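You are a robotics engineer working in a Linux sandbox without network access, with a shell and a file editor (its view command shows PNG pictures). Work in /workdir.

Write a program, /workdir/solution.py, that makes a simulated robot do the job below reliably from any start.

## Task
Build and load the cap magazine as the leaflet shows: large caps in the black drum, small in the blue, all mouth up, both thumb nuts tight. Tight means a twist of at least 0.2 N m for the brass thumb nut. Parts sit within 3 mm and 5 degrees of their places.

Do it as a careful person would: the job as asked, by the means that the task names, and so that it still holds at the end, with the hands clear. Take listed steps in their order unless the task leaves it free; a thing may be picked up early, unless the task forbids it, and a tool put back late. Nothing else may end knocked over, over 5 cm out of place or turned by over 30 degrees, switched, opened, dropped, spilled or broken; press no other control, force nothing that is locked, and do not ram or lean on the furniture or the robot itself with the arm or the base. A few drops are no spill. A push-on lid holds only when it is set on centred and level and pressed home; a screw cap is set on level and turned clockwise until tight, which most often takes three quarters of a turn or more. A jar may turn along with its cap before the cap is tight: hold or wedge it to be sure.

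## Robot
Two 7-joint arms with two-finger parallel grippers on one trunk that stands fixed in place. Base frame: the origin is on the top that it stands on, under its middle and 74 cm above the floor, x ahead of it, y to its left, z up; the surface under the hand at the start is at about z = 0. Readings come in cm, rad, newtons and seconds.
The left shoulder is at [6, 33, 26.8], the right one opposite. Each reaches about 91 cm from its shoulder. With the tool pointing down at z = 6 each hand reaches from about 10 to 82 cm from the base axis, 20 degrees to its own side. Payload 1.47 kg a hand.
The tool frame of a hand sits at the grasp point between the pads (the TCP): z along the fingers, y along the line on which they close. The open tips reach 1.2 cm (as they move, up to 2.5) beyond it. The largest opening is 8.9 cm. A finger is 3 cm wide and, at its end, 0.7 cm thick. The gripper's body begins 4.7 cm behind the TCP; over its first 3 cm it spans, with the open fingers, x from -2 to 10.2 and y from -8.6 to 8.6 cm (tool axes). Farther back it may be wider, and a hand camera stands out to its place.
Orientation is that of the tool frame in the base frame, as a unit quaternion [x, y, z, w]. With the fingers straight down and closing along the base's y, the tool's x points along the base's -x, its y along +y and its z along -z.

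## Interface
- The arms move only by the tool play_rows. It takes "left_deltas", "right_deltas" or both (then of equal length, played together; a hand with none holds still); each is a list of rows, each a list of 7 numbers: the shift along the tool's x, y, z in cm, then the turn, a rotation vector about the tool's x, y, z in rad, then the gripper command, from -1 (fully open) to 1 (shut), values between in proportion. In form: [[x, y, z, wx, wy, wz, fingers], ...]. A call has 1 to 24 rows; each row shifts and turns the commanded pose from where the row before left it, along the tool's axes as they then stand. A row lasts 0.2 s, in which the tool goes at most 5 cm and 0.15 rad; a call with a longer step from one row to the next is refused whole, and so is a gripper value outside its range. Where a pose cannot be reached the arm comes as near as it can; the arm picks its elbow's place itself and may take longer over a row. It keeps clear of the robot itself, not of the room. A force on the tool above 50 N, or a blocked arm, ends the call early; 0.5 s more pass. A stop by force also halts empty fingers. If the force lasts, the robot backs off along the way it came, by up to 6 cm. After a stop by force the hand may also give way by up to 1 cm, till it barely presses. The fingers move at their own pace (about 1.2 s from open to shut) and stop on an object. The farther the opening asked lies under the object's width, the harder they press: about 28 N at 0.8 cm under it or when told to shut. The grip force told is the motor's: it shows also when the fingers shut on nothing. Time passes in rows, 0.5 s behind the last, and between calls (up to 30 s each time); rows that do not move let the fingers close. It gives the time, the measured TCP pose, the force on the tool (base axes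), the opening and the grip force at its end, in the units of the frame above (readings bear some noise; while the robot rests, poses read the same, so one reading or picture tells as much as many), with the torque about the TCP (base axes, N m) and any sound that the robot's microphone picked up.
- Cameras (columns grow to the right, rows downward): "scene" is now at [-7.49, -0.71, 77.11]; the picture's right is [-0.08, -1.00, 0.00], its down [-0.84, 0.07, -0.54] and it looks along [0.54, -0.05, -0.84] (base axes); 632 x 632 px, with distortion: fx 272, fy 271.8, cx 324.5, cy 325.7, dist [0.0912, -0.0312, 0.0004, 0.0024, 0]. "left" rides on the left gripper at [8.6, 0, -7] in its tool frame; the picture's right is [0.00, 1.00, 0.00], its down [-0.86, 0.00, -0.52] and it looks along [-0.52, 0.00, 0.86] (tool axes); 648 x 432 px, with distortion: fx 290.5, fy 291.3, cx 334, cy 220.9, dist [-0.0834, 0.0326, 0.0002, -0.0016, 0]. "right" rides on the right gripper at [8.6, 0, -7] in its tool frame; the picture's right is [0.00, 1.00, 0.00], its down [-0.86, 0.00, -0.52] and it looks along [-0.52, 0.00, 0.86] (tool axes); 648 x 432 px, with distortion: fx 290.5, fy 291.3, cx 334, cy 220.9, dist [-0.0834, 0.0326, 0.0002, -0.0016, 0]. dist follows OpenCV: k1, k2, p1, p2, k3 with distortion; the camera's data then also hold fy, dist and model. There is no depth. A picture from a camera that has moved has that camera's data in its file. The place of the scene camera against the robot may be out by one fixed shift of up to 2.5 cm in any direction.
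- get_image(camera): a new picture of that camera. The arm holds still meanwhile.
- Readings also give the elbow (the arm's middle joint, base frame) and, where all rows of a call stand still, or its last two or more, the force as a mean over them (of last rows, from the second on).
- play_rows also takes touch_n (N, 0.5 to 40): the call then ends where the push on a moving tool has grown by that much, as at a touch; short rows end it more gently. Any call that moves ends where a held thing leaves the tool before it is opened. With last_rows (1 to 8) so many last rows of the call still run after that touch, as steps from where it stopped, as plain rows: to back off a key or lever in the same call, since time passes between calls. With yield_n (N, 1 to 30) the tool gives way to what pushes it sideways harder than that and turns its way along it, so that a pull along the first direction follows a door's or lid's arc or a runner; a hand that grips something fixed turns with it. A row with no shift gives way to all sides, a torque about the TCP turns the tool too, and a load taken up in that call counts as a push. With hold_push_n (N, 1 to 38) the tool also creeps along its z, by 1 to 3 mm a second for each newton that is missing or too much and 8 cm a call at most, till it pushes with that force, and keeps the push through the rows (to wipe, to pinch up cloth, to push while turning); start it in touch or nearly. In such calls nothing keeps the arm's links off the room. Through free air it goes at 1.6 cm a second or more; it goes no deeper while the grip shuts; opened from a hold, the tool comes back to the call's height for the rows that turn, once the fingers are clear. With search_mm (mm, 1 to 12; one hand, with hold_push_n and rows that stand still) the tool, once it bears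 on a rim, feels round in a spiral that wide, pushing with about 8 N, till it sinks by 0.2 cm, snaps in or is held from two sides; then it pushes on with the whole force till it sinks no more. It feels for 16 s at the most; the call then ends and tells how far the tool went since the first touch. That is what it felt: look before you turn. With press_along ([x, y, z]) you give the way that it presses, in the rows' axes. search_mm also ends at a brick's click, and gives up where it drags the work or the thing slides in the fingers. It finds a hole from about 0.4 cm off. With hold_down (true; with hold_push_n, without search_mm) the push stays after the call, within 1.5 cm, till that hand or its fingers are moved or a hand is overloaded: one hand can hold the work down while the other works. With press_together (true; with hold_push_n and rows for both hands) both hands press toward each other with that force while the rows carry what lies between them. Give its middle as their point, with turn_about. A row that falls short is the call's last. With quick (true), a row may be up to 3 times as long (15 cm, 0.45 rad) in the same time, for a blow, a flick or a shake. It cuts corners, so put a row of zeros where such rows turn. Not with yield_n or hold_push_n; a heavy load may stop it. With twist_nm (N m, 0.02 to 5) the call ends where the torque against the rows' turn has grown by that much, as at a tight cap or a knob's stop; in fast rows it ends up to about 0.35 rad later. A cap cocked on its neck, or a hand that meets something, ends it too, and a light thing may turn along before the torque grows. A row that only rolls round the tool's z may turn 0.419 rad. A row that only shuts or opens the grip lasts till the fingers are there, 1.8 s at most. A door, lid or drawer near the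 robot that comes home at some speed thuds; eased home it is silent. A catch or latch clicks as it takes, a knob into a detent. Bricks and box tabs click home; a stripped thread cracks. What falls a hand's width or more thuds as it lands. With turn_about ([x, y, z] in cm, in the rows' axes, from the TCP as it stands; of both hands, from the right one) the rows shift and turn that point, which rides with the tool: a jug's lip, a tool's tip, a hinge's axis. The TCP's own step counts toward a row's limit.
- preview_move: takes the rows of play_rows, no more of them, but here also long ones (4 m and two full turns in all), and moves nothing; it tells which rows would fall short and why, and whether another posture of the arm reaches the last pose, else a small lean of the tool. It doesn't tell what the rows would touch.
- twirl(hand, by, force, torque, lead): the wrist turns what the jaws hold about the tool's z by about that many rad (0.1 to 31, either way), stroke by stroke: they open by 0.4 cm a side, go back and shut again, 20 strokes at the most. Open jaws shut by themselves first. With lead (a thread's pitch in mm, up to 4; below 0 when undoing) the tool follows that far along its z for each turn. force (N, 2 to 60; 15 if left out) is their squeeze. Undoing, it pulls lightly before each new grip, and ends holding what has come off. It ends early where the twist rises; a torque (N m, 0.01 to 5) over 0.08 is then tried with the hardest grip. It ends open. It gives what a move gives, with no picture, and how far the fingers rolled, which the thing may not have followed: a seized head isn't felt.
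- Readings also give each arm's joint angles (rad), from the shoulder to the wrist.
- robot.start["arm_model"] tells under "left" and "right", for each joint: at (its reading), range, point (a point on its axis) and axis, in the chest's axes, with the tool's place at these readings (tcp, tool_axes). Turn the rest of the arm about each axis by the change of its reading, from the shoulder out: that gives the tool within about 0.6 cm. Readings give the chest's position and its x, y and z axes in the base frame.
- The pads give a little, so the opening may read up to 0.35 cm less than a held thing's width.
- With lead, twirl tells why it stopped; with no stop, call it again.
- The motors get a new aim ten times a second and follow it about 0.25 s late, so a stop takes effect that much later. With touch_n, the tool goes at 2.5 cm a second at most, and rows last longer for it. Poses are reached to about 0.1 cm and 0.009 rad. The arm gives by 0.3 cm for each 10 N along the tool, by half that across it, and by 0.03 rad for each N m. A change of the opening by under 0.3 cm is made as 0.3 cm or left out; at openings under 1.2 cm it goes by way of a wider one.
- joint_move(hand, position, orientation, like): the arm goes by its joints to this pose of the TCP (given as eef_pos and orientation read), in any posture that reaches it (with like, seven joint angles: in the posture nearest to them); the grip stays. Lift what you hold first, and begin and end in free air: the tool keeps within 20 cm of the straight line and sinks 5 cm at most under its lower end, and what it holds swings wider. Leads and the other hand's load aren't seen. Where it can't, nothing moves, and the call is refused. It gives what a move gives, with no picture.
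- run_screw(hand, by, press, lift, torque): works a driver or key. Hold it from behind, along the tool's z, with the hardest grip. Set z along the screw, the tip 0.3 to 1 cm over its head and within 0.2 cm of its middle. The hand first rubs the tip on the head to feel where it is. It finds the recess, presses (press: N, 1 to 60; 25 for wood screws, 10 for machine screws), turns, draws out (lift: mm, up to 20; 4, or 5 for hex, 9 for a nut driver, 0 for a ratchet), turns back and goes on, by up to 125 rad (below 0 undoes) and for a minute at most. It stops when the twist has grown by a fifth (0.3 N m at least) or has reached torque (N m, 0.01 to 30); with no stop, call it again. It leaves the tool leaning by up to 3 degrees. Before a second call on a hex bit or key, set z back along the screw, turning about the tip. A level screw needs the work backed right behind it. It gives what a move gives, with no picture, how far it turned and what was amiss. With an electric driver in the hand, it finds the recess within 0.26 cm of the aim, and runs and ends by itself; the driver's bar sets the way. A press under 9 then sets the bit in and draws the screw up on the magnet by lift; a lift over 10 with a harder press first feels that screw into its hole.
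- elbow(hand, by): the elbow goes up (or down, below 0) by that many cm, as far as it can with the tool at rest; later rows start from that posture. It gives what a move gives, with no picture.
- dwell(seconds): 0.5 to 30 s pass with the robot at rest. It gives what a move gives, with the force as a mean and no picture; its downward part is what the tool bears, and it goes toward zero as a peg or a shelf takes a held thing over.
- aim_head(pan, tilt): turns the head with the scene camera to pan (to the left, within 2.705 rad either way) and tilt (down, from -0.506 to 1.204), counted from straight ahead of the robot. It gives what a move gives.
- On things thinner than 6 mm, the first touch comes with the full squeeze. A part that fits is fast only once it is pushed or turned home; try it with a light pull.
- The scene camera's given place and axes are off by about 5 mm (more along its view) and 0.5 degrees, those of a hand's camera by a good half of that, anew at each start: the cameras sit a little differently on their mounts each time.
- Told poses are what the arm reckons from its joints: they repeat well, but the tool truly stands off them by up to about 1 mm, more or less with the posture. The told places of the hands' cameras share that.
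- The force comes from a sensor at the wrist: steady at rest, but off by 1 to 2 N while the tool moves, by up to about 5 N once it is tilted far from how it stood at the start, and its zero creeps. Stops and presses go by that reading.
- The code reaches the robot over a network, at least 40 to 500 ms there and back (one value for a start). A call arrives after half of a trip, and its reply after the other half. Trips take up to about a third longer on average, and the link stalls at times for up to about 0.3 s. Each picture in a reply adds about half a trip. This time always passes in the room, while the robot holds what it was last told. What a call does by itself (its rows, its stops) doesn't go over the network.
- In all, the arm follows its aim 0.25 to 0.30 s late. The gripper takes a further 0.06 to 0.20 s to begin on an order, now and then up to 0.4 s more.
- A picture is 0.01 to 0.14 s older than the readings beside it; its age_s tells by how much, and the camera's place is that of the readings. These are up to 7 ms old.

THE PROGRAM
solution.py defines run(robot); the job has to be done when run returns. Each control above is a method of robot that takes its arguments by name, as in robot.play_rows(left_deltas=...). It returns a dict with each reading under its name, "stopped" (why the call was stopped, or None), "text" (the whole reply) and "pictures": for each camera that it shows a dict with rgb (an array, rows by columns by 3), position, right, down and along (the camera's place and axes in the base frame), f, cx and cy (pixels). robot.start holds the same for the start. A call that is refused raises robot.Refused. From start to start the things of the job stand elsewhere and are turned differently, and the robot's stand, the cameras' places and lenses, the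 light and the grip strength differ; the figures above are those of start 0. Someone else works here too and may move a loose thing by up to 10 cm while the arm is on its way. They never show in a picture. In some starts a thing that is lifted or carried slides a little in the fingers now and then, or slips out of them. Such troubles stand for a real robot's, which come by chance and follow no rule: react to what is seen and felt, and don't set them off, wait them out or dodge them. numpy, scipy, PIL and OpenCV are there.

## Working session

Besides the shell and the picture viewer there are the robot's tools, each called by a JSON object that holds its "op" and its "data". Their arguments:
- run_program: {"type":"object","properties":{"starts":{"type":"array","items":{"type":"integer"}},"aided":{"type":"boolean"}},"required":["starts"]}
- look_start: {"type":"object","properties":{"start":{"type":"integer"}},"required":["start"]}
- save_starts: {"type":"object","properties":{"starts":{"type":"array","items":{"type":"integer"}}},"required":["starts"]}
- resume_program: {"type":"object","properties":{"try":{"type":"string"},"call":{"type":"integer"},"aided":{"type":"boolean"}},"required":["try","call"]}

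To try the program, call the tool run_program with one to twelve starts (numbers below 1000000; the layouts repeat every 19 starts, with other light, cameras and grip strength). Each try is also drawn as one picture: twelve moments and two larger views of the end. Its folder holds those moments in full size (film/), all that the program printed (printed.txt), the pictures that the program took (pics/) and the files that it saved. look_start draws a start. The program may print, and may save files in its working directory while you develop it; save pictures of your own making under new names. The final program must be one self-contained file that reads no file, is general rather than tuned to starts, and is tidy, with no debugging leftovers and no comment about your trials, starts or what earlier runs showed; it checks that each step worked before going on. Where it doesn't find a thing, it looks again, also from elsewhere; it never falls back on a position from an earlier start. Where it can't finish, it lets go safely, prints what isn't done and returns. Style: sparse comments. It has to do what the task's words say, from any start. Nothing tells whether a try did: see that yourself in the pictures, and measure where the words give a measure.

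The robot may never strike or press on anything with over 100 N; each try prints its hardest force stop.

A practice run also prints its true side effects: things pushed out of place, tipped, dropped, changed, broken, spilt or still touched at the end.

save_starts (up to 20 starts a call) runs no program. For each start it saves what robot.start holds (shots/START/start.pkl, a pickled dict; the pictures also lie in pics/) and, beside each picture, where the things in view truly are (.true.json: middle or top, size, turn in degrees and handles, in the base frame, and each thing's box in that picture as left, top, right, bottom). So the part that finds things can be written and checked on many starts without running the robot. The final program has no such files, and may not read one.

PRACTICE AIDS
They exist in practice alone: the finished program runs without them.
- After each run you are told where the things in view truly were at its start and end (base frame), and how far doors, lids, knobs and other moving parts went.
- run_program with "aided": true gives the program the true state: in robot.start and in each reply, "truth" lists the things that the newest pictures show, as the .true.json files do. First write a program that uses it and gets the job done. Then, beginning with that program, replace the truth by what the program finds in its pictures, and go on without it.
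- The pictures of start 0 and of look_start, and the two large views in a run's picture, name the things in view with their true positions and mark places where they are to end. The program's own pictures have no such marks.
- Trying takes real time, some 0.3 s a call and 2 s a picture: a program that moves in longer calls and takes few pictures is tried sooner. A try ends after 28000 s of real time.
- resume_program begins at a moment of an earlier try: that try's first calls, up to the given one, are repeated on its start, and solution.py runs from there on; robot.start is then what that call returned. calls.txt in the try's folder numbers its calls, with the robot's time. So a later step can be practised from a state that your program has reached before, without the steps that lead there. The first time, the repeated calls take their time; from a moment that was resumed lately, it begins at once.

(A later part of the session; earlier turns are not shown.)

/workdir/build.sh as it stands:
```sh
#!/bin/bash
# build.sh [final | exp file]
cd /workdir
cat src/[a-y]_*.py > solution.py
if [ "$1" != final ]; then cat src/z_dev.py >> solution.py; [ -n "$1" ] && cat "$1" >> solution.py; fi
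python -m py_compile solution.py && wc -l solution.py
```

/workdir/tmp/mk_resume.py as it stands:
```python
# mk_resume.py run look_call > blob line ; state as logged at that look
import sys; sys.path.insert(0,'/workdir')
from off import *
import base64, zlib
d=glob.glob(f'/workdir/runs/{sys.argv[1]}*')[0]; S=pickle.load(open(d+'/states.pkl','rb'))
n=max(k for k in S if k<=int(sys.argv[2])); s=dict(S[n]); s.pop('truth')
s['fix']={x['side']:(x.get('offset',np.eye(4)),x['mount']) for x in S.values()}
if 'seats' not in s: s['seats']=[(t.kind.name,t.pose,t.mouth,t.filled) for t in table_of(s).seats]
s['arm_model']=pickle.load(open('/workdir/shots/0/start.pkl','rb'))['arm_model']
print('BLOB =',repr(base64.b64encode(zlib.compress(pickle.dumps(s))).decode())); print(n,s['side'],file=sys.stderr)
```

```bash
cd /workdir && cat src/c_vision.py src/d_finding.py
```

```text
# Seeing.

def slides(reach, turn=0.0):
    """Ways in which a fit may shift and turn a thing that rests on a level surface."""
    return np.diag([reach, reach, 0, 0, 0, float(turn)])[[0, 1, 5] if turn else [0, 1]]


class View:
    """A picture, freed of its distortion, with the pose of its camera."""

    def __init__(self, picture):
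        self.focus = np.array([picture["f"], picture["fy"]], float)
        self.centre = np.array([picture["cx"], picture["cy"]], float)
        lens = np.diag([*self.focus, 1.0])
        lens[:2, 2] = self.centre
        self.size = picture["rgb"].shape[:2]
        maps = cv2.initUndistortRectifyMap(lens, np.array(picture["dist"], float), None, lens,
                                           self.size[::-1], cv2.CV_32FC1)
        rgb = cv2.remap(picture["rgb"], *maps, cv2.INTER_CUBIC, borderMode=cv2.BORDER_REPLICATE)
        self.colour = np.log(cv2.GaussianBlur(rgb.astype(np.float32), (0, 0), 0.6) + 8)
        axes = np.array([picture["right"], picture["down"], picture["along"]], float).T
        self.eye = self.told = frame(picture["position"], Rotation.from_matrix(axes).as_rotvec())
        self.open = np.zeros(self.size, np.float32)
        self.open[2:-2, 2:-2] = 1
        self.tints = self.redness = self.light = self.warmth = None

    def correct(self, offset, mount):
        self.eye = offset @ self.told @ mount

    def project(self, points):
        local = (points - place_of(self.eye)) @ self.eye[:3, :3]
        return local[..., :2] / np.maximum(local[..., 2:], 0.5) * self.focus + self.centre

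    def ground(self, pixels, height=0.0):
        """Where the rays through these pixels meet a level plane."""
        flat = (np.asarray(pixels, float) - self.centre) / self.focus
        rays = np.concatenate([flat, np.ones_like(flat[..., :1])], -1) @ self.eye[:3, :3].T
        return place_of(self.eye) + rays * (height - self.eye[2, 3]) / np.minimum(rays[..., 2:], -1e-3)

    def scale(self, point):
        """Pixels to the centimetre at a point."""
        return self.focus[0] / max(1.0, dot(point - place_of(self.eye), self.eye[:3, 2]))

    def sample(self, image, pixels):
        pixels = np.clip(pixels, -9, 9999).astype(np.float32)
        flat = pixels.reshape(-1, pixels.shape[-2], 2)
        return cv2.remap(image, flat, None, cv2.INTER_LINEAR).reshape(pixels.shape[:-1] + image.shape[2:])

    def shadow(self, cloud, grow=0):
        """The pixels that a convex cloud of points covers."""
        mask = np.zeros(self.size, np.uint8)
        cloud = cloud[(cloud - place_of(self.eye)) @ self.eye[:3, 2] > 0.5]
        if len(cloud) > 2:
            hull = cv2.convexHull(self.project(cloud).round().astype(np.int32))
            cv2.fillConvexPoly(mask, hull, 1)
            if grow:
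                cv2.polylines(mask, [hull], True, 1, 2 * grow)
        return mask > 0

    def hide(self, clouds, grow=2):
        for cloud in clouds:
            self.open[self.shadow(cloud, grow)] = 0

    @cached_property
    def orange(self):
        return ramp(self.colour[..., 0] - self.colour[..., 2], 0.3, 0.9)

    def well_open(self):
        return cv2.erode(self.open, np.ones((15, 15)))

    def grade(self):
        """Rates each pixel for each tint, with the table's colour as the reference."""
        warmth = self.colour[..., 0] - self.colour[..., 2]
        grid = np.mgrid[0:self.size[0]:4, 0:self.size[1]:4]
        spots = self.ground(np.stack(grid[::-1], -1))
        near = (spots[..., 0] > -5) & (spots[..., 0] < 85) & (abs(spots[..., 1]) < 50) & (self.open[::4, ::4] > 0)
        plain = (warmth[::4, ::4] < 0.05) & (self.colour[::4, ::4, 0] > np.log(65))
        chosen = near & plain if (near & plain).sum() > 200 else np.ones_like(near)
        bluer = chosen & (warmth[::4, ::4] <= np.percentile(warmth[::4, ::4][chosen], 70))
        red, green, blue = np.moveaxis(self.colour - np.median(self.colour[::4, ::4][bluer], axis=0), -1, 0)
        warm = red - blue
        glare = cv2.dilate((warm > 0.45).astype(np.uint8), np.ones((7, 7))) * np.maximum(red - 0.1, 0)
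        metal = ramp(warm + glare, 0.11, 0.56)
        yellow = ramp(green - blue - 0.6 * warm, -0.03, 0.03)
        self.redness, self.light, self.warmth = red - green, red, warm
        self.tints = {
            "metal": metal,
            "copper": metal * (1 - yellow),
            "brass": metal * yellow,
            "hollow": ramp(self.redness, 0.7, 1.1),
            "blue": ramp(-warm, 0.2, 0.5),
            "dark": ramp(2 * warm - blue, 0.55, 0.95) * (1 - ramp(warm, 0.3, 0.45)),
            "white": ramp(red + warm, 0.2, 0.5) * (1 - ramp(warm, 0.35, 0.5)),
            "table": (1 - ramp(abs(warm), 0.08, 0.2)) * (1 - ramp(abs(green), 0.5, 0.8)),
        }

    def discount(self, base):
        """Keeps as metal only what is not dark and, in the pixels where the base shows, paler than the base."""
        around = cv2.morphologyEx(cv2.medianBlur(self.redness, 5), cv2.MORPH_CLOSE, np.ones((41, 41)))
        keep = np.where(base, ramp(np.minimum(around, 0.95) - self.redness, 0.08, 0.28), 1).astype(np.float32)
        keep *= ramp(self.light, -0.9, -0.55)
        for tint in ("metal", *METALS):
            self.tints[tint] = self.tints[tint] * keep
        self.tints["hollow"] = self.tints["hollow"] * ~base

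    def contour(self, pose, outlines):
        """Points along the outlines as this view sees them, and their outward normals in the picture."""
        points, normals = [], []
        for cloud in outlines:
            pixels = self.project(carried(pose, cloud))
            ring = cv2.convexHull(pixels.astype(np.float32), returnPoints=False)[:, 0]
            ring = np.append(ring, ring[0])
            sides = np.diff(pixels[ring], axis=0)
            run = np.r_[0, np.cumsum(np.linalg.norm(sides, axis=1) + 1e-9)]
            at = np.linspace(0, run[-1], int(np.clip(4 * np.sqrt(run[-1]), 20, 120)), endpoint=False)
            points.append(np.stack([np.interp(at, run, axis) for axis in cloud[ring].T], -1))
            normals.append(unit(sides[np.searchsorted(run, at, "right") - 1])[:, ::-1] * (1, -1))
        return np.vstack(points), np.vstack(normals)

    def rate(self, poses, points, normals, image, gap):
        """How well poses put a contour on edges (0 to 1), and how much of it is in sight."""
        pixels = self.project(carried(poses, points))
        inner, outer = pixels - gap * normals, pixels + gap * normals
        seen = self.sample(self.open, inner) * self.sample(self.open, outer)
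        step = self.sample(image, inner) - self.sample(image, outer)
        if image.ndim == 3:
            step = np.linalg.norm(step, axis=-1)
            step = step / (step + 0.15)
        return (step * seen).sum(-1) / (seen.sum(-1) + 0.03 * len(points)), seen.mean(-1)

    def fit(self, pose, outlines, ways, image=None, gap=1.0):
        return fit_all({self: self.colour if image is None else image}, pose, outlines, ways, gap)

    def blobs(self, mask):
        """The outlines of a mask's patches, largest first."""
        found, _ = cv2.findContours((mask * self.open > 0.5).astype(np.uint8), cv2.RETR_EXTERNAL,
                                    cv2.CHAIN_APPROX_NONE)
        return sorted((c[:, 0] for c in found if len(c) > 8), key=cv2.contourArea, reverse=True)

    def footprint(self, blob, height):
        """Pose (long side along y) and side lengths of the rectangle around a patch."""
        corners = cv2.boxPoints(cv2.minAreaRect(self.ground(blob, height)[:, :2].astype(np.float32)))
        short, long = sorted((corners[1] - corners[0], corners[2] - corners[1]), key=np.linalg.norm)
        pose = frame((*corners.mean(0), 0), np.arctan2(-long[0], long[1]) * UP)
        return pose, np.linalg.norm(short), np.linalg.norm(long)



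def rate_all(images, pose, poses, outlines, gap):
    """The mean score and share in sight of poses near a given one, over several views with an image each."""
    return np.mean([view.rate(poses, *view.contour(pose, outlines), image, gap) for view, image in images.items()], 0)


def fit_all(images, pose, outlines, ways, gap=1.0):
    """Moves a shape along the ways given (base axes, about its middle) till it lies on the edges."""
    grid = np.array(list(itertools.product((0, -0.5, 0.5, -1, 1), repeat=len(ways))))
    middle = outlines[0].mean(0)
    size = np.linalg.norm(outlines[0] - middle, axis=1).max()
    while True:
        pivot = carried(pose, [middle])[0]
        reach = (np.linalg.norm(ways[:, :3], axis=1) + size * np.linalg.norm(ways[:, 3:], axis=1)).max()
        stride = 0.5 * reach * max(view.scale(pivot) for view in images)
        steps = grid @ ways
        poses = frame(pivot + steps[:, :3], steps[:, 3:]) @ frame(-pivot) @ pose
        scores, seen = rate_all(images, pose, poses, outlines, max(gap, 0.7 * stride))
        best = scores.argmax()
        pose, ways = poses[best], ways * 0.5
        if stride < 0.3:
            return pose, float(scores[best]), float(seen[best])

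def find_base(view):
    """The orange plate, or None. Which way round it lies is left open."""
    for blob in view.blobs(view.orange)[:6]:
        pose, short, long = view.footprint(blob, BASE_TOP)
        if 10 < short < 17 and 22 < long < 31:
            pose, score, _ = view.fit(pose, [BASE.body], slides(1.0, 0.06), view.orange)
            if score > 0.35:
                return pose
    return None


def find_leaflet(view, base):
    """The base turned so that its x points to the leaflet, and the middle of the leaflet's front foot."""
    face = [LEAFLET[LEAFLET[:, 0] < LEAFLET_LEAN / 2 + 0.1]]
    fits = []
    for bench in (base, base @ yawed(np.pi)):
        for ahead, aside in itertools.product((22, 28), (-8, 0, 8)):
            start = bench @ frame((ahead, aside, 0))
            pose, score, _ = view.fit(start, face, slides(4, 0.1), 1 - view.tints["table"], gap=1.5)
            fits.append((score, bench, pose))
    score, bench, pose = max(fits, key=lambda fit: fit[0])
    return (bench, pose) if score > 0.3 else None


def find_screws(view, bench, reach=0.3):
    """Index and measured place of each of the base's screws that shows clearly."""
    found = []
    for index, screw in enumerate(SCREWS):
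        pose, score, seen = view.fit(bench @ frame(screw), [SCREW], slides(reach), -view.colour[..., 0], gap=1.3)
        if score > 0.3 and seen > 0.9 and unit(place_of(view.eye) - place_of(pose))[2] > 0.55:
            found.append((index, place_of(pose)))
    return found


def calibrate(sights, bench):
    """Adjusts the base's pose, and each hand's offset and camera mount, to sights (hand, view, screw, pixel)."""
    hands = sorted({sight[0] for sight in sights})

    def unpack(x):
        fixes = {hand: (frame((*m[6:], 0)), frame(m[:3], m[3:6])) for hand, m in zip(hands, x[3:].reshape(-1, 8))}
        return bench @ frame((x[0], x[1], 0), x[2] * UP), fixes

    def errors(x):
        pose, fixes = unpack(x)
        out = [(x[3:].reshape(-1, 8) / (0.8, 0.8, 0.8, 0.015, 0.015, 0.015, 0.3, 0.3)).ravel()]
        for hand, view, index, pixel in sights:
            view.correct(*fixes[hand])
            out.append(view.project(carried(pose, SCREWS)[index]) - pixel)
        return np.concatenate(out)

    x = np.zeros(3 + 8 * len(hands))
    for loss in ("soft_l1", "cauchy"):
        x = least_squares(errors, x, loss=loss, f_scale=0.7, x_scale="jac").x
    return (*unpack(x), np.median(abs(errors(x))))


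def fit_cover(view, knob):
    """Turns the faint pane about its knob till its outline fits."""
    poses = knob @ yawed(np.arange(0, np.pi, 0.05))
    gap = max(1.5, 0.3 * view.scale(place_of(knob)))
    pose = max(poses, key=lambda p: view.rate(p, *view.contour(p, PANE[:1]), view.colour, gap)[0])
    return view.fit(pose, PANE, slides(0.4, 0.05))


def facing(view, pose):
    return dot(pose[:3, 2], unit(place_of(view.eye) - place_of(pose)))


def hollow_match(view, kind, pose):
    """From -1 to 1: whether a cap's deep red hollow shows where this pose has its mouth."""
    hollow, body = view.tints["hollow"], view.shadow(carried(pose, kind.body)) & (view.open > 0)
    mouth = view.shadow(carried(pose, kind.edges[1]), 1) & body & (facing(view, pose) > 0.1)

    def peak(area):
        return np.percentile(hollow[area], 88) if area.sum() > 5 else 0.0

    return (2 * peak(mouth) - 1) * ramp(facing(view, pose), 0.1, 0.5) - peak(body & ~mouth)


def fit_round(view, kinds, pixel, floor):
    """The cap or nut, upright or fallen over, that best explains a patch: score, share in sight, thing."""
    def attempt(kind, pitch, heading=0.0):
        lift = kind.radius if pitch == np.pi / 2 else kind.height / 2
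        start = frame(view.ground(pixel, floor + lift)) @ yawed(heading) @ pitched(pitch)
        ways = slides(0.4 * kind.radius, 0.35 * (pitch == np.pi / 2))
        pose, score, seen = view.fit(start @ frame((0, 0, -kind.height / 2)), [kind.body], ways,
                                     view.tints["metal"], gap=1.2)
        hollow = hollow_match(view, kind, pose) if kind in CAPS else -2.0 * (pitch > 0)
        doubt = pitch * (0.035 + 0.08 * (1 - seen)) - hollow * (0.12 if hollow > 0 else 0.04)
        return (score - doubt) * (seen > 0.35), score, seen, Thing(kind, pose)

    fits = [attempt(kind, 0.0) for kind in kinds]
    if max(fit[0] for fit in fits) < 0.76:
        fits += [attempt(kind, np.pi) for kind in kinds]
        fits += [attempt(kind, np.pi / 2, heading) for kind in kinds for heading in np.arange(6) * np.pi / 3]
    return max(fits, key=lambda fit: fit[0])[1:]


def fit_flat(view, kind, pixel, floor):
    """A drum, a holder or the cover's knob fitted to a patch: score, share in sight, thing."""
    lift = 2.0 if kind is COVER else 1.0
    start = frame(view.ground(pixel, floor + lift) - lift * UP)
    ways = slides(0.4 * kind.radius, 0.4 * (kind is HOLDER))
    fits = [view.fit(start @ yawed(yaw), [kind.body], ways, view.tints[kind.tint], gap=1.2)
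            for yaw in np.arange(4 if kind is HOLDER else 1) * np.pi / 4]
    pose, score, seen = max(fits, key=lambda fit: fit[1] * (fit[2] > 0.55))
    return score, seen, Thing(kind, pose)


def identify(view, kinds, pixel, depth, floor):
    """The thing on a floor that best explains a patch around a pixel, with depth pixels to the patch's edge."""
    spot = view.ground(pixel, floor + 1)
    size = depth / view.scale(spot)
    core = pixel + depth * box((-0.6, -0.3, 0, 0.3, 0.6), (-0.6, -0.3, 0, 0.3, 0.6), (0,))[:, :2]
    if kinds[0].tint in METALS:
        tint = max(METALS, key=lambda name: view.sample(view.tints[name], core).sum())
        kinds = [kind for kind in kinds if kind.tint == tint and 0.45 < size / kind.radius < 3]
        bright = np.median(view.sample(view.warmth, core)) > 0.3 + 0.2 * (floor > 0)
        fits = [fit_round(view, kinds, pixel, floor)] if kinds and bright else []
    else:
        fits = [fit_flat(view, kind, pixel, floor) for kind in kinds if 0.35 < size / kind.radius < 1.5]
    score, seen, thing = max(fits, key=lambda fit: fit[0], default=(0, 0, None))
    if seen < 0.55 or score < (0.33 if floor else 0.42):
        return None
    rim = view.project(lathe((thing.kind.radius + 1.8, 0), at=thing.middle))
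    if not floor and (view.sample(view.tints["table"], rim) * view.sample(view.open, rim)).mean() < 0.25:
        return None
    if thing.kind is COVER:
        thing.pose, outline, _ = fit_cover(view, thing.pose)
        if outline < 0.33:
            return None
    thing.quality = score * seen * min(1.0, view.scale(spot) / 14)
    return thing


def find_things(view, kinds, floor_under):
    """The things of these kinds in a view; floor_under gives a pixel's floor, or None to pass it over."""
    things = []
    for tint in ("metal", "blue", "dark", "white"):
        wanted = [kind for kind in kinds if kind.tint == tint or tint == "metal" and kind.tint in METALS]
        for blob in view.blobs(view.tints[tint]) if wanted else ():
            spot = view.ground(blob.mean(0))
            if np.linalg.norm(spot - place_of(view.eye)) > 60 or cv2.contourArea(blob) < 0.4 * view.scale(spot) ** 2:
                continue
            patch = cv2.fillPoly(np.zeros(view.size, np.uint8), [blob], 1)
            for _ in range(3):
                depth = cv2.distanceTransform(np.pad(patch, 1), cv2.DIST_L2, 5)[1:-1, 1:-1]
                peak = np.array(np.unravel_index(depth.argmax(), depth.shape)[::-1], float)
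                core = np.argwhere(depth > 0.8 * depth.max())[:, ::-1]
                pixel = core[np.linalg.norm(core - peak, axis=1) <= depth.max()].mean(0) if len(core) else peak
                floor = floor_under(pixel) if depth.max() > 2 else None
                thing = None if floor is None else identify(view, wanted, pixel, depth.max(), floor)
                if thing is None:
                    break
                things.append(thing)
                patch[view.shadow(carried(thing.pose, thing.kind.body), 2)] = 0
    return things


def fit_leaning(shades, kind, pose):
    """Fits a drum or the cover with any lean and turn, from a pose that has its body about right."""
    colours = {view: view.colour for view in shades}
    shifts, turns = np.split(np.eye(6), 2)
    pose = fit_all(shades, pose, [kind.body], shifts * kind.radius ** 0.5 * 0.6, 1.5)[0]
    pivot, steps = carried(pose, [kind.body.mean(0)])[0], np.linspace(-0.6, 0.6, 9)
    leans = frame(pivot, box(steps, steps, (0,))) @ frame(-pivot)
    if kind is COVER:
        starts = pose @ yawed(np.arange(0, np.pi, 0.06))
        scores = np.array([rate_all(colours, start, leans @ start, PANE[:1], 4.0)[0] for start in starts])
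        start, lean = np.unravel_index(scores.argmax(), scores.shape)
        pose = leans[lean] @ starts[start]
    else:
        for _ in range(2):
            pose = fit_all(shades, pose, [kind.body], np.vstack([0.6 * shifts, 0.4 * turns[:2]]), 1.5)[0]
        poses = pose @ yawed(np.linspace(0, kind.period, 15))
        pose = max(poses, key=lambda p: rate_all(colours, p, p, kind.edges[1:], 2.5)[0])
    for size in (2, 2, 1, 1, 0.5)[2 * (kind is COVER):]:
        for ways in (0.08 * turns, 0.3 * shifts):
            pose, score, seen = fit_all(colours, pose, kind.edges, size * ways)
    return pose, score * (seen > 0.5)


def find_leaning(views, kind, near):
    """A drum or the cover that has fallen near a place, onto whatever it may be, as several views show it."""
    for view in views:
        view.grade()
    shades = {view: view.tints[kind.tint] for view in views}
    steps = np.arange(-15, 15, 0.6 if kind is COVER else 1.5)
    poses = frame(near + box(steps, steps, np.arange(0, 6.5, 1.5)))
    scores, seen = rate_all(shades, frame(near), poses, [kind.body], 0.7 * np.diff(steps)[0] * views[0].scale(near))
    scores, fits = scores * (seen > 0.55), []
    for _ in range(4 if kind is COVER else 1):
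        start = poses[scores.argmax()]
        scores[apart(poses, start) < 2] = 0
        fits.append(fit_leaning(shades, kind, start))
    pose, score = max(fits, key=lambda fit: fit[1])
    return Thing(kind, pose, score)


def fit_level(view, kind, pose):
    """Fits a thing closely by sliding and turning it on what it rests on; gives its pose and score."""
    if kind in DRUMS:
        poses = pose @ yawed(np.linspace(-0.5, 0.5, 15) * kind.period)
        pose = max(poses, key=lambda p: view.rate(p, *view.contour(p, kind.edges[1:]), view.colour, 2.5)[0])
    side = facing(view, pose)
    edges = kind.edges if side > 0.3 else kind.edges[:1] + kind.under * int(side < -0.3)
    turn = 0.04 if kind.period else 0.12 * (abs(pose[2, 2]) < 0.5)
    pose, score, seen = view.fit(pose, edges, slides(0.2, turn))
    return pose, score * (seen > 0.4)


def refine(view, thing):
    """A thing's pose and score after a close fit; a nut may turn out to stand the other way up."""
    poses = [thing.pose]
    if thing.kind is NUT and abs(thing.pose[2, 2]) > 0.5:
        flipped = thing.pose @ frame((0, 0, NUT.height)) @ pitched(np.pi)
        poses.append(view.fit(flipped, [NUT.body], slides(0.5), view.tints["metal"], gap=1.2)[0])
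    return max((fit_level(view, thing.kind, pose) for pose in poses), key=lambda fit: fit[1])


def fit_held(view, kind, pose):
    """Where a thing sits between the pads, in which it may have slid or turned."""
    ways = np.array([(0, 0, 0.5, 0, 0, 0)] + [(0, 0, 0, 0, 0, 0.08)] * (kind.period > 0))
    found, score, _ = view.fit(pose, kind.edges, ways)
    before, _ = view.rate(pose, *view.contour(pose, kind.edges), view.colour, 1.0)
    return found if score > max(0.35, before + 0.1 * (kind in CAPS)) and found[2, 3] < pose[2, 3] + 0.2 else pose


def pocket_shift(view, seat):
    """How far a cap's pocket stands aside because its drum has turned on the post."""
    pose, score, _ = view.fit(seat.pose, [lathe((seat.kind.radius + 0.1, seat.mouth - seat.pose[2, 3]))], slides(0.2))
    aside = seat.pose[:3, 1]
    return aside * dot(aside, place_of(pose) - place_of(seat.pose)) * (score > 0.6)


def fit_rim(view, seat):
    """A seated cap's shift and lean (x and y of each) by the bright ring of its rim, and the weight that this has."""
    radius, mouth = seat.kind.radius, place_of(seat.pose) + seat.kind.height * UP
    ring, red, level = lathe((0.87 * radius, 0), sides=48), np.exp(view.colour[..., 0]), np.eye(3)[:2]

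    def pixels(x):
        return view.project(carried(frame(mouth + x[..., :2] @ level, cross(UP, x[..., 2:] @ level)), ring))

    steps, width = np.linspace(-0.4, 0.4, 17), max(1.3, 0.16 * radius * view.scale(mouth))
    shifts = np.array(list(itertools.product(steps, steps, (0,), (0,))))
    moves = np.array(list(itertools.product((0, -1, 1), repeat=4))) * (0.03, 0.03, 0.09, 0.09)
    best = np.zeros(4)
    for trials in (shifts, *np.multiply.outer(0.75 ** np.arange(12), moves)):
        across = unit(np.roll(pixels(best), -1, 0) - np.roll(pixels(best), 1, 0))[:, ::-1] * (width, -width)
        at = pixels(best + trials)
        ridge = 2 * view.sample(red, at) - view.sample(red, at + across) - view.sample(red, at - across)
        best = best + trials[ridge.mean(-1).argmax()]
    slant = np.linalg.norm(unit(place_of(view.eye) - mouth)[:2])
    return best, (view.sample(view.open, pixels(best)).mean() > 0.97) * ramp(slant, 0.35, 0.7) * view.scale(mouth) ** 2


def stance(views, seat):
    """A seated cap's shift and lean as level vectors; zero if no view shows them."""
    fits, weights = map(np.array, zip(*[fit_rim(view, seat) for view in views]))
    return (weights @ fits / (weights.sum() + 1e-6)).reshape(2, 2) @ np.eye(3)[:2]


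def gleams(view, kind, pose):
    """Whether the top of a cap or a nut in this pose shows as metal."""
    if view.tints is None:
        view.grade()
    ring = view.project(carried(pose, lathe((0.6 * kind.radius, kind.height))))
    return view.sample(view.tints["brass" if kind is NUT else "metal"], ring).mean() > 0.5


def sits(view, seat, within=0.35):
    """Whether a view shows a part in its seat."""
    kind = seat.kind
    if kind in CAPS:
        pose, score, seen = view.fit(seat.pose, [lathe((kind.radius, kind.height)), kind.edges[1]], slides(0.2))
        score *= seen > 0.6 and gleams(view, kind, pose)
    else:
        pose, score = fit_level(view, kind, seat.pose)
    turn = wrap(yaw_of(pose) - yaw_of(seat.pose), kind.period) if kind.period else 0.0
    return score > kind.clear and apart(pose, seat.pose) < within and abs(turn) < 0.07
```

```bash
cd /workdir && cat src/z_dev.py && grep -n "twirl" runs/033*/log.txt | cut -c1-400 | head -40; ls runs | tail -30
```

```text
# ---------------- development harness (not part of the final program) ----------------
import pickle, time, traceback, os
LOG = open('log.txt', 'w')
def log(*a):
    print(*a, file=LOG, flush=True)
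np.set_printoptions(precision=2, suppress=True, linewidth=200)
def ps(T):
    return f"{place_of(T)} yaw {np.degrees(yaw_of(T)):.1f} tilt {np.degrees(np.arccos(np.clip(abs(T[2,2]),0,1))):.1f}"
class Proxy:
    def __init__(s, r):
        s.r = r; s.start = r.start; s.Refused = r.Refused; s.n = 0; s.truth = None; s.t = 0; s.last = None; s.t0 = time.time()
    def __getattr__(s, name):
        def f(**kw):
            s.n += 1
            try:
                out = getattr(s.r, name)(**kw)
            except s.Refused as e:
                log(f'[{s.n}] {name} REFUSED {e}'); raise
            h = kw.get('hand') or ('left' if 'left_deltas' in kw else 'right' if 'right_deltas' in kw else None)
            opts = {k: v for k, v in kw.items() if 'deltas' not in k and k not in ('press_along', 'hand', 'position', 'orientation', 'like')}
            s.t = out.get('time_s', s.t)
            if name == 'get_image':
                s.truth = out.get('truth'); s.last = out['pictures']
                log(f'[{s.n}] picture {kw["camera"]}')
            elif name == 'preview_move':
                log(f'[{s.n}] preview', out['text'][:200].replace('\n', ' '))
            elif h:
                T = frame(out[h + '_eef_pos'], Rotation.from_quat(out[h + '_orientation']).as_rotvec())
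                extra = {k: v for k, v in out.items() if not k.startswith(('left_', 'right_', 'chest', 'head', 'time_s', 'text', 'pictures', 'truth', 'stopped')) and 'joints allow' not in k}
                log(f"[{s.n}] t={s.t} {name} {h[0]} n={len(kw.get(h + '_deltas', []))} {opts or ''} {ps(T)} w={out[h + '_width']} gf={out[h + '_gripper_force']} F={out[h + '_ft_force']} q={np.array(out[h + '_joint angles']).round(1).tolist()} {('STOP ' + out['stopped']) if out['stopped'] else ''} {extra or ''}")
            return out
        return f
NAMES = {'large weld cap': LARGE_CAP, 'small weld cap': SMALL_CAP, 'brass thumb nut': NUT, 'black drum': BLACK_DRUM, 'blue drum': BLUE_DRUM, 'clear cover': COVER, 'large cap holder': HOLDER, 'small cap holder': HOLDER}
JOB = None
def true_of(kind, pose):
    R = JOB.robot
    c = carried(pose, [(0, 0, kind.height / 2)])[0]
    L = [t for t in (R.truth or []) if NAMES.get(t['name']) is kind or (kind in CAPS and NAMES.get(t['name']) in CAPS)]
    if not L: return 'no truth'
    t = min(L, key=lambda t: np.linalg.norm(np.array(t['centre']) - c))
    dy = np.degrees(wrap(np.radians(t['yaw'] - 90) - yaw_of(pose), kind.period)) if kind.period else 0
    return f"TRUE {t['name']} d={np.array(t['centre']) - c} dyaw {dy:.1f} tilt {t['tilt']}"
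def traced(owner, name, after=None, before=None):
    f = owner[name] if isinstance(owner, dict) else getattr(owner, name)
    def g(*a, **k):
        if before: before(*a, **k)
        try:
            r = f(*a, **k)
        except Trouble as e:
            if not getattr(e, 'told', 0): log(f'  TROUBLE in {name}: {e}'); e.told = 1
            raise
        if after: after(r, *a, **k)
        return r
    if isinstance(owner, dict): owner[name] = g
    else: setattr(owner, name, g)
STATES = {}
def keep(r, arm):
    tb = JOB.table
    STATES[JOB.robot.n] = dict(side=arm.side, mount=arm.mount, offset=arm.offset, pose=arm.pose, width=arm.width, opening=arm.opening, truth=JOB.robot.truth, bench=tb.bench, leaflet=tb.leaflet,
        bare=np.packbits(tb.bare), spots=tb.spots[[0, -1]], seats=[(t.kind.name, t.pose, t.mouth, t.filled) for t in tb.seats],
        loose=[(t.kind.name, t.pose, t.quality) for t in tb.loose], mounted=[(t.kind.name, t.pose) for t in tb.mounted], load=JOB.load and (JOB.load.kind.name, JOB.load.pose))
    if KEEP: pickle.dump(STATES, open('states.pkl', 'wb'))
KEEP = True
traced(Arm, 'look', keep)
traced(globals(), 'calibrate', lambda r, sights, b: log('  calibrate', len(sights), ps(r[0]), {h: (place_of(o), place_of(m), np.degrees(turn_of(m))) for h, (o, m) in r[1].items()}, 'rms', round(r[2], 2)))
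def show_table(r=None, *a):
    tb = JOB.table
    log('  leaflet', ps(tb.leaflet))
    for t in tb.loose: log('   ', t.kind.name, ps(t.pose), round(t.quality, 2))
traced(Table, 'absorb', lambda r, tb, v: log('  absorb:', [sum(t.kind is k for t in tb.loose) for k in LOOSE], 'odd', [(t.kind.name, t.middle.round(1).tolist(), round(float(t.pose[2, 2]), 1), round(t.quality, 2)) for t in tb.loose if not (t.upright and t.on_table)], 'unseen', tb.unseen.sum()))
traced(Surveyor, 'survey', show_table)
def attach(job):
    global JOB
    JOB = job
    return job
traced(Handler, 'examine', lambda r, j, arm, th: log('  examine', r.kind.name, ps(r.pose), round(r.quality, 2), 'moved', round(float(apart(r.pose, th.pose)), 2), true_of(r.kind, r.pose)))
traced(Assembler, 'plan', lambda r, j, th, seat=None: log('  plan', th.kind.name, th.middle, r and (r.arm.side, round(r.cost, 2), ps(r.grasp), 'RESCUE w %.2f' % r.width if r.end is None else '')))
traced(globals(), 'fit_held', lambda r, v, k, pose: log('  held', k.name, 'fit shift', place_of(r) - place_of(pose), round(np.degrees(wrap(yaw_of(r) - yaw_of(pose))), 1), true_of(k, pose)))
traced(Assembler, 'confirm', lambda r, j, seats, view=None: log('  confirm', r, [true_of(s.kind, s.pose) for s in seats[:1]], [t['tilt'] for t in j.robot.truth or [] if len(seats) > 1]))
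traced(Handler, 'steady', lambda r, j, arm, cap, *a: log('  steadied', true_of(cap.kind, cap.pose)))
traced(globals(), 'stance', lambda r, views, seat: log('  stance', place_of(seat.pose), 'shift', r[0, :2], 'lean', np.degrees(r[1, :2]).round(1), np.degrees(np.linalg.norm(r[1])).round(1), true_of(seat.kind, seat.pose)))
traced(Handler, 'free_place', lambda r, j, arm, turn: log('  free place', turn, r is not None and ps(r)))
traced(globals(), 'find_leaning', lambda r, v, k, near: log('  leaning', k.name, ps(r.pose), round(r.quality, 2), true_of(k, r.pose)))
traced(Assembler, 'fill', before=lambda j, seat: seat.filled or log('=== fill', seat.kind.name, ps(seat.pose)))
traced(Handler, 'plan_drag', lambda r, j, th: log('  plan drag', th.kind.name, th.middle, th.pose[:3, 2], r and (r.arm.side, round(r.cost, 2), ps(r.grasp), r.shift)))
traced(Handler, 'drag', lambda r, j, th, p: log('  dragged', true_of(th.kind, th.pose)))
for _n in ('go', 'approach', 'choose', 'take', 'tidy', 'advance', 'seek', 'lookout', 'steady'): traced(Assembler, _n)
def restore(job, blob):
    import base64, zlib
    d = pickle.loads(zlib.decompress(base64.b64decode(blob)))
    kinds = {k.name: k for k in LOOSE}
    tb = job.table = Table(d['bench'], d['bench'] @ d['leaflet'])
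    tb.bare[:] = (tb.spots[:, 0] > 15) & (tb.spots[:, 0] < 75) & (abs(tb.spots[:, 1]) < 35); tb.unseen[:] = False
    tb.loose = [Thing(kinds[k], p, q) for k, p, q in d['loose']]
    tb.seats = [Seat(kinds[k], p, mouth=m, filled=f) for k, p, m, f in d['seats']]
    for arm in job.arms:
        arm.offset, arm.mount = d['fix'][arm.side]; arm.opening = arm.width
        if arm.side == d['side']: job.active = arm; arm.opening = d.get('opening', arm.width)
    job.load = d['load'] and Thing(kinds[d['load'][0]], d['load'][1])
def harness(robot, body, blob=None):
    P = Proxy(robot)
    if blob:
        import base64, zlib
        P.start = dict(robot.start, arm_model=pickle.loads(zlib.decompress(base64.b64decode(blob)))['arm_model'])
    job = attach(Assembler(P))
    try:
        if blob: restore(job, blob)
        body(job)
    except Exception:
        log(traceback.format_exc()); print(traceback.format_exc()[-600:])
    job.withdraw()
    job.report()
    print('t', P.t, 'troubles', dict(__import__('collections').Counter(t[-75:][:40] if 'left the tool' not in t else 'slip' for t in job.troubles)))
def run(robot):
    harness(robot, lambda job: job.work())
1092:[705] t=1972.8 twirl r n=0 {'by': 31, 'force': 15, 'torque': 0.3, 'lead': 1.25} [57.66 -0.06  8.08] yaw 28.8 tilt 0.5 w=4.2 gf=0.0 F=[-0.3, -0.8, 0.1] q=[0.9, 0.7, -0.4, 1.6, 0.3, 0.9, 3.0]  {'fingers rolled': 17.279, 'strokes': 7}
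1094:[707] t=2035.1 twirl r n=0 {'by': 31, 'force': 15, 'torque': 0.3, 'lead': 1.25} [57.64 -0.06  7.75] yaw 28.2 tilt 0.8 w=4.17 gf=0.1 F=[0.1, -0.5, 0.3] q=[0.9, 0.7, -0.4, 1.6, 0.3, 0.9, 3.0]  {'fingers rolled': 15.708, 'strokes': 6}
1096:[709] t=2072.5 twirl r n=0 {'by': 31, 'force': 15, 'torque': 0.3, 'lead': 1.25} [57.67 -0.18  7.63] yaw 118.9 tilt 0.5 w=4.23 gf=0.0 F=[0.4, -0.8, 0.4] q=[0.7, 0.6, -0.1, 1.6, 0.1, 0.9, 1.6] STOP the twist at the wrist rose to the torque asked for {'fingers rolled': 5.725, 'strokes': 4}
1124:[728] t=2168.6 twirl l n=0 {'by': 31, 'force': 15, 'torque': 0.3, 'lead': 1.25} [46.36 -0.02  7.95] yaw -55.8 tilt 0.7 w=4.12 gf=0.0 F=[0.2, -0.2, 0.0] q=[-0.1, 0.5, 0.9, 2.0, -0.6, 0.9, -3.0]  {'fingers rolled': 19.548, 'strokes': 7}
1126:[730] t=2230.9 twirl l n=0 {'by': 31, 'force': 15, 'torque': 0.3, 'lead': 1.25} [46.38 -0.01  7.82] yaw -55.9 tilt 0.9 w=4.12 gf=0.0 F=[0.1, -0.5, -0.4] q=[-0.1, 0.5, 0.9, 2.0, -0.6, 0.8, -3.0]  {'fingers rolled': 15.708, 'strokes': 6}
1128:[732] t=2293.3 twirl l n=0 {'by': 31, 'force': 15, 'torque': 0.3, 'lead': 1.25} [46.33  0.3   7.9 ] yaw -79.8 tilt 0.5 w=4.09 gf=0.1 F=[-0.5, -0.5, -0.5] q=[-0.4, 1.6, 1.7, 1.9, -1.5, 1.7, -3.1]  {'fingers rolled': 6.266, 'strokes': 8}
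1130:[734] t=2366.1 twirl l n=0 {'by': 31, 'force': 15, 'torque': 0.3, 'lead': 1.25} [46.39 -0.01  7.98] yaw -59.3 tilt 0.5 w=4.2 gf=0.0 F=[0.0, -0.7, -0.5] q=[-0.3, 0.8, 1.2, 2.0, -0.9, 1.0, -2.9]  {'fingers rolled': 12.217, 'strokes': 8}
1132:[736] t=2416.5 twirl l n=0 {'by': 31, 'force': 15, 'torque': 0.3, 'lead': 1.25} [46.45  0.02  8.11] yaw 34.4 tilt 0.0 w=4.2 gf=0.0 F=[-0.2, -0.1, 0.0] q=[-0.0, 0.5, 0.8, 2.0, -0.5, 0.8, -1.5] STOP the twist at the wrist rose to the torque asked for {'fingers rolled': 7.226, 'strokes': 5}
1133:[737] t=2483.7 twirl l n=0 {'by': -31, 'force': 15, 'torque': 1.0, 'lead': -1.25} [46.36  0.04  8.48] yaw -25.4 tilt 0.6 w=4.23 gf=0.0 F=[-0.2, -0.3, -0.3] q=[1.4, 0.5, -0.8, 2.0, 0.5, 0.8, 3.1]  {'fingers rolled': -17.802, 'strokes': 6}
1135:[739] t=2559.1 twirl l n=0 {'by': -31, 'force': 15, 'torque': 1.0, 'lead': -1.25} [46.42  0.02  8.97] yaw -24.8 tilt 0.8 w=4.12 gf=0.1 F=[-0.2, -0.2, -0.3] q=[1.4, 0.5, -0.8, 2.0, 0.5, 0.9, 3.1]  {'fingers rolled': -15.708, 'strokes': 6}
1137:[741] t=2620.5 twirl l n=0 {'by': -31, 'force': 15, 'torque': 1.0, 'lead': -1.25} [46.62  0.1   9.63] yaw -24.7 tilt 0.5 w=0.0 gf=11.5 F=[0.1, -0.6, -0.2] q=[1.4, 0.5, -0.8, 2.0, 0.5, 0.9, 3.1] STOP the grip shut on nothing {'fingers rolled': -12.566, 'strokes': 5}
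1160:[757] t=2708.5 twirl l n=0 {'by': 31, 'force': 15, 'torque': 0.3, 'lead': 1.25} [46.35 -0.09  8.26] yaw -20.0 tilt 0.5 w=4.12 gf=0.0 F=[0.0, -0.5, -0.2] q=[0.1, 0.4, 0.6, 2.0, -0.4, 0.8, -2.5]  {'fingers rolled': 16.057, 'strokes': 6}
1162:[759] t=2770.8 twirl l n=0 {'by': 31, 'force': 15, 'torque': 0.3, 'lead': 1.25} [46.44 -0.05  7.87] yaw -50.4 tilt 0.2 w=4.12 gf=0.1 F=[0.1, -0.3, -0.5] q=[-0.1, 0.5, 0.8, 2.0, -0.5, 0.8, -3.0]  {'fingers rolled': 16.232, 'strokes': 6}
1164:[761] t=2807.2 twirl l n=0 {'by': 31, 'force': 15, 'torque': 0.3, 'lead': 1.25} [46.41 -0.03  7.77] yaw -18.8 tilt 0.1 w=4.17 gf=0.1 F=[0.0, -0.4, -0.7] q=[-0.0, 0.5, 0.8, 2.0, -0.5, 0.8, -2.5] STOP the twist at the wrist rose to the torque asked for {'fingers rolled': 5.69, 'strokes': 4}
024_start87
024_start90
024_start93
024_start94
025_start1
026_start20
026_start21
026_start25
026_start26
026_start29
026_start30
026_start32
026_start33
026_start34
026_start43
027_start30
028_start30
029_start35
029_start36
029_start37
029_start38
029_start41
029_start42
029_start46
029_start47
029_start69
030_start47
031_start13
032_start13
033_start13
```

```bash
cd /workdir; cat tmp/mk.sh; cat tmp/drop_body.py
```

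```text
mk () {  # mk RUN CALL "body"
 ( python tmp/mk_resume.py $1 $2; cat tmp/drop_body.py; echo "def body(job):"; echo "    S = job.table.seats"; echo "    $3"; echo "def run(robot):"; echo "    harness(robot, body, BLOB)" ) > tmp/e_res.py; ./build.sh tmp/e_res.py
}
def with_drops(job, script):
    """script: {kind: [(dx,dy,dz), ...]} in bench axes; drops the load there in place of mounting it"""
    push = job.push_home
    def hook(arm, seat, end):
        if not script.get(seat.kind) or (arm.pose @ job.load.pose)[2, 3] < job.hover(seat) - 0.4:
            return push(arm, seat, end)
        off = job.table.bench[:3, :3] @ script[seat.kind].pop(0)
        if np.linalg.norm(off) > 0: arm.slide(frame(off) @ arm.pose, 2.0)
        arm.grip(arm.width + 1.6); arm.follow(np.array([arm.pose] * 4)); job.retreat = arm.pose[2, 3]
        arm.call('get_image', camera=arm.side) if False else None
        log('  DROPPING', seat.kind.name, off); job.load = None; job.table.doubt(place_of(arm.pose), 14)
        raise Trouble('scripted drop')
    job.push_home = hook
def torque_curve(job, seat):
    arm = job.active
    pose = raised(frame(place_of(seat.pose)), 3.2) @ hand_down(yaw_of(arm.pose))
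    pose = min((pose @ yawed(a) for a in SPINS), key=lambda p: abs(posture(arm.side, p)[0][6]))
    arm.open(4.0); job.go(arm, raised(pose, 4.5)); arm.lower(pose, 0.5, touch_n=5); arm.grip(0.0)
    def show(tag): log('   ', tag, 'yaw %.1f' % np.degrees(yaw_of(arm.pose)), 'torque', arm.readings[arm.side + '_wrist_torque'], 'gf', arm.readings[arm.side + '_gripper_force'])
    show('gripped')
    for i in range(8):
        arm.call('play_rows', **{arm.side + '_deltas': [[0, 0, 0, 0, 0, 0.012, 1]]}); show('tighten')
        if abs(arm.readings[arm.side + '_wrist_torque'][2]) > 0.3: break
    for i in range(22):
        arm.call('play_rows', **{arm.side + '_deltas': [[0, 0, 0, 0, 0, -0.015 if i < 12 else -0.06, 1]]}); show('undo')
    arm.grip(4.0); job.retreat = raised(arm.pose, 5); job.back_off(arm)
def invert(job, seat):
    """has the program turn a nut over, by telling it the wrong way up"""
    G = globals(); old = G['refine']; FLIP = frame((0, 0, NUT.height)) @ pitched(np.pi)
    G['refine'] = lambda v, t: (lambda p, s: (p @ FLIP, s))(*old(v, t))
    choose = job.choose
    def pick(seat):
        t = min(job.table.like(NUT), key=lambda t: (t.upright, apart(t.pose, job.active.pose)))
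        if t.upright: t.pose = t.pose @ FLIP
        return t, job.plan(t, seat)
    job.choose = pick
    for i in range(2):
        try: job.advance(seat)
        except Trouble as e: log('  invert trouble', e); job.tidy()
    G['refine'] = old; job.choose = choose
    log('  INVERTED', [(t.middle, t.pose[2, 2]) for t in job.table.like(NUT)])
    t = min(job.table.like(NUT), key=lambda t: apart(t.pose, job.active.pose))
    job.table.loose = [x for x in job.table.loose if x.kind is not NUT] + [Thing(NUT, frame(t.middle * (1, 1, 0)))]
def nudge(job, seat, direction, amount):
    arm = job.active; k = seat.kind
    picks = (frame(place_of(seat.pose)) @ yawed(direction) @ grasps(k.height - 0.35, k.width, 0.0))[[6, 18]]
    cost = job.effort(arm, seat, picks, k.width)
    if not np.isfinite(cost).any(): return
    g = picks[cost.argmin()]
    arm.open(k.width + SPARE); job.go(arm, raised(g, 2.5)); arm.lower(g, 0.5, touch_n=5)
    d = np.array([np.cos(direction), np.sin(direction), 0])
    arm.slide(frame(d * (0.45 + amount)) @ g, 0.25, touch_n=4); arm.slide(g, 0.5); arm.slide(raised(g, 4.5), 2)
def survey_leans(job):
    for drum in job.table.seats[:2]:
        for roll in (-2.1, 0, 2.1):
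            job.view_of([job.active], place_of(drum.pose) + 2.2 * UP, 15, roll, 0.3)
            log('  tilts', [(t['centre'], t['tilt']) for t in job.robot.truth if t['tilt']])
def lean_trial(job):
    rng = np.random.default_rng(1)
    survey_leans(job)
    for amounts in ((0.12, 0.25), (0.2, 0.4)):
        for seat in job.table.seats[2:14]:
            if rng.random() < 0.75:
                d, a = rng.uniform(0, 6.28), rng.uniform(*amounts); log('  nudge', place_of(seat.pose), round(np.degrees(d)), round(a, 2)); nudge(job, seat, d, a)
        survey_leans(job)
def drag_trial(job):
    tb = job.table; plain = tb.obstacles; extra = []
    tb.obstacles = lambda without=None: np.vstack([plain(without), *extra])
    caps = [t for t in tb.loose if t.kind in CAPS and abs(t.pose[2, 2]) < 0.5]
    log('  lying', [(t.kind.name, t.middle, t.pose[:3, 2]) for t in caps])
    spots = [t.middle for t in sorted(caps, key=lambda t: t.on_table)]
    for spot, phi in zip(spots, (None, None, 0, 90, 45, 180, 90, 120)):
        t = min((t for t in tb.loose if t.kind in CAPS), key=lambda t: np.linalg.norm(t.middle - spot))
        extra.clear()
        if phi is not None:
            F = footing(t.kind, t.pose) @ yawed(np.radians(phi))
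            reach = carried(np.linalg.inv(F) @ t.pose, t.kind.body)[:, 0].max()
            c = place_of(F @ frame((reach + 3.8, 0, 0))); extra.append([(c[0], c[1], yaw_of(F), 3, 5, .8, -1, 1.5)])
        with job.attempt():
            job.tidy()
            p = job.plan_drag(t)
            if p is None: continue
            t, p = job.approach(t, p, job.plan_drag)
            before = [x for x in job.robot.truth if 'weld' in x['name']]
            b = min(before, key=lambda x: np.linalg.norm(np.array(x['centre']) - t.middle))
            job.drag(t, p)
            a = min([x for x in job.robot.truth if 'weld' in x['name']], key=lambda x: np.linalg.norm(np.array(x['centre']) - b['centre']))
            log('  DRAGRESULT', phi, t.kind.name, 'axis', t.pose[:3, 2], 'shift', p.shift, 'moved', np.subtract(a['centre'], b['centre']), 'tilt', a['tilt'], 'tool tilt %.0f' % np.degrees(np.arccos(-p.grasp[2, 2] * .9999)))
    tb.obstacles = plain
```

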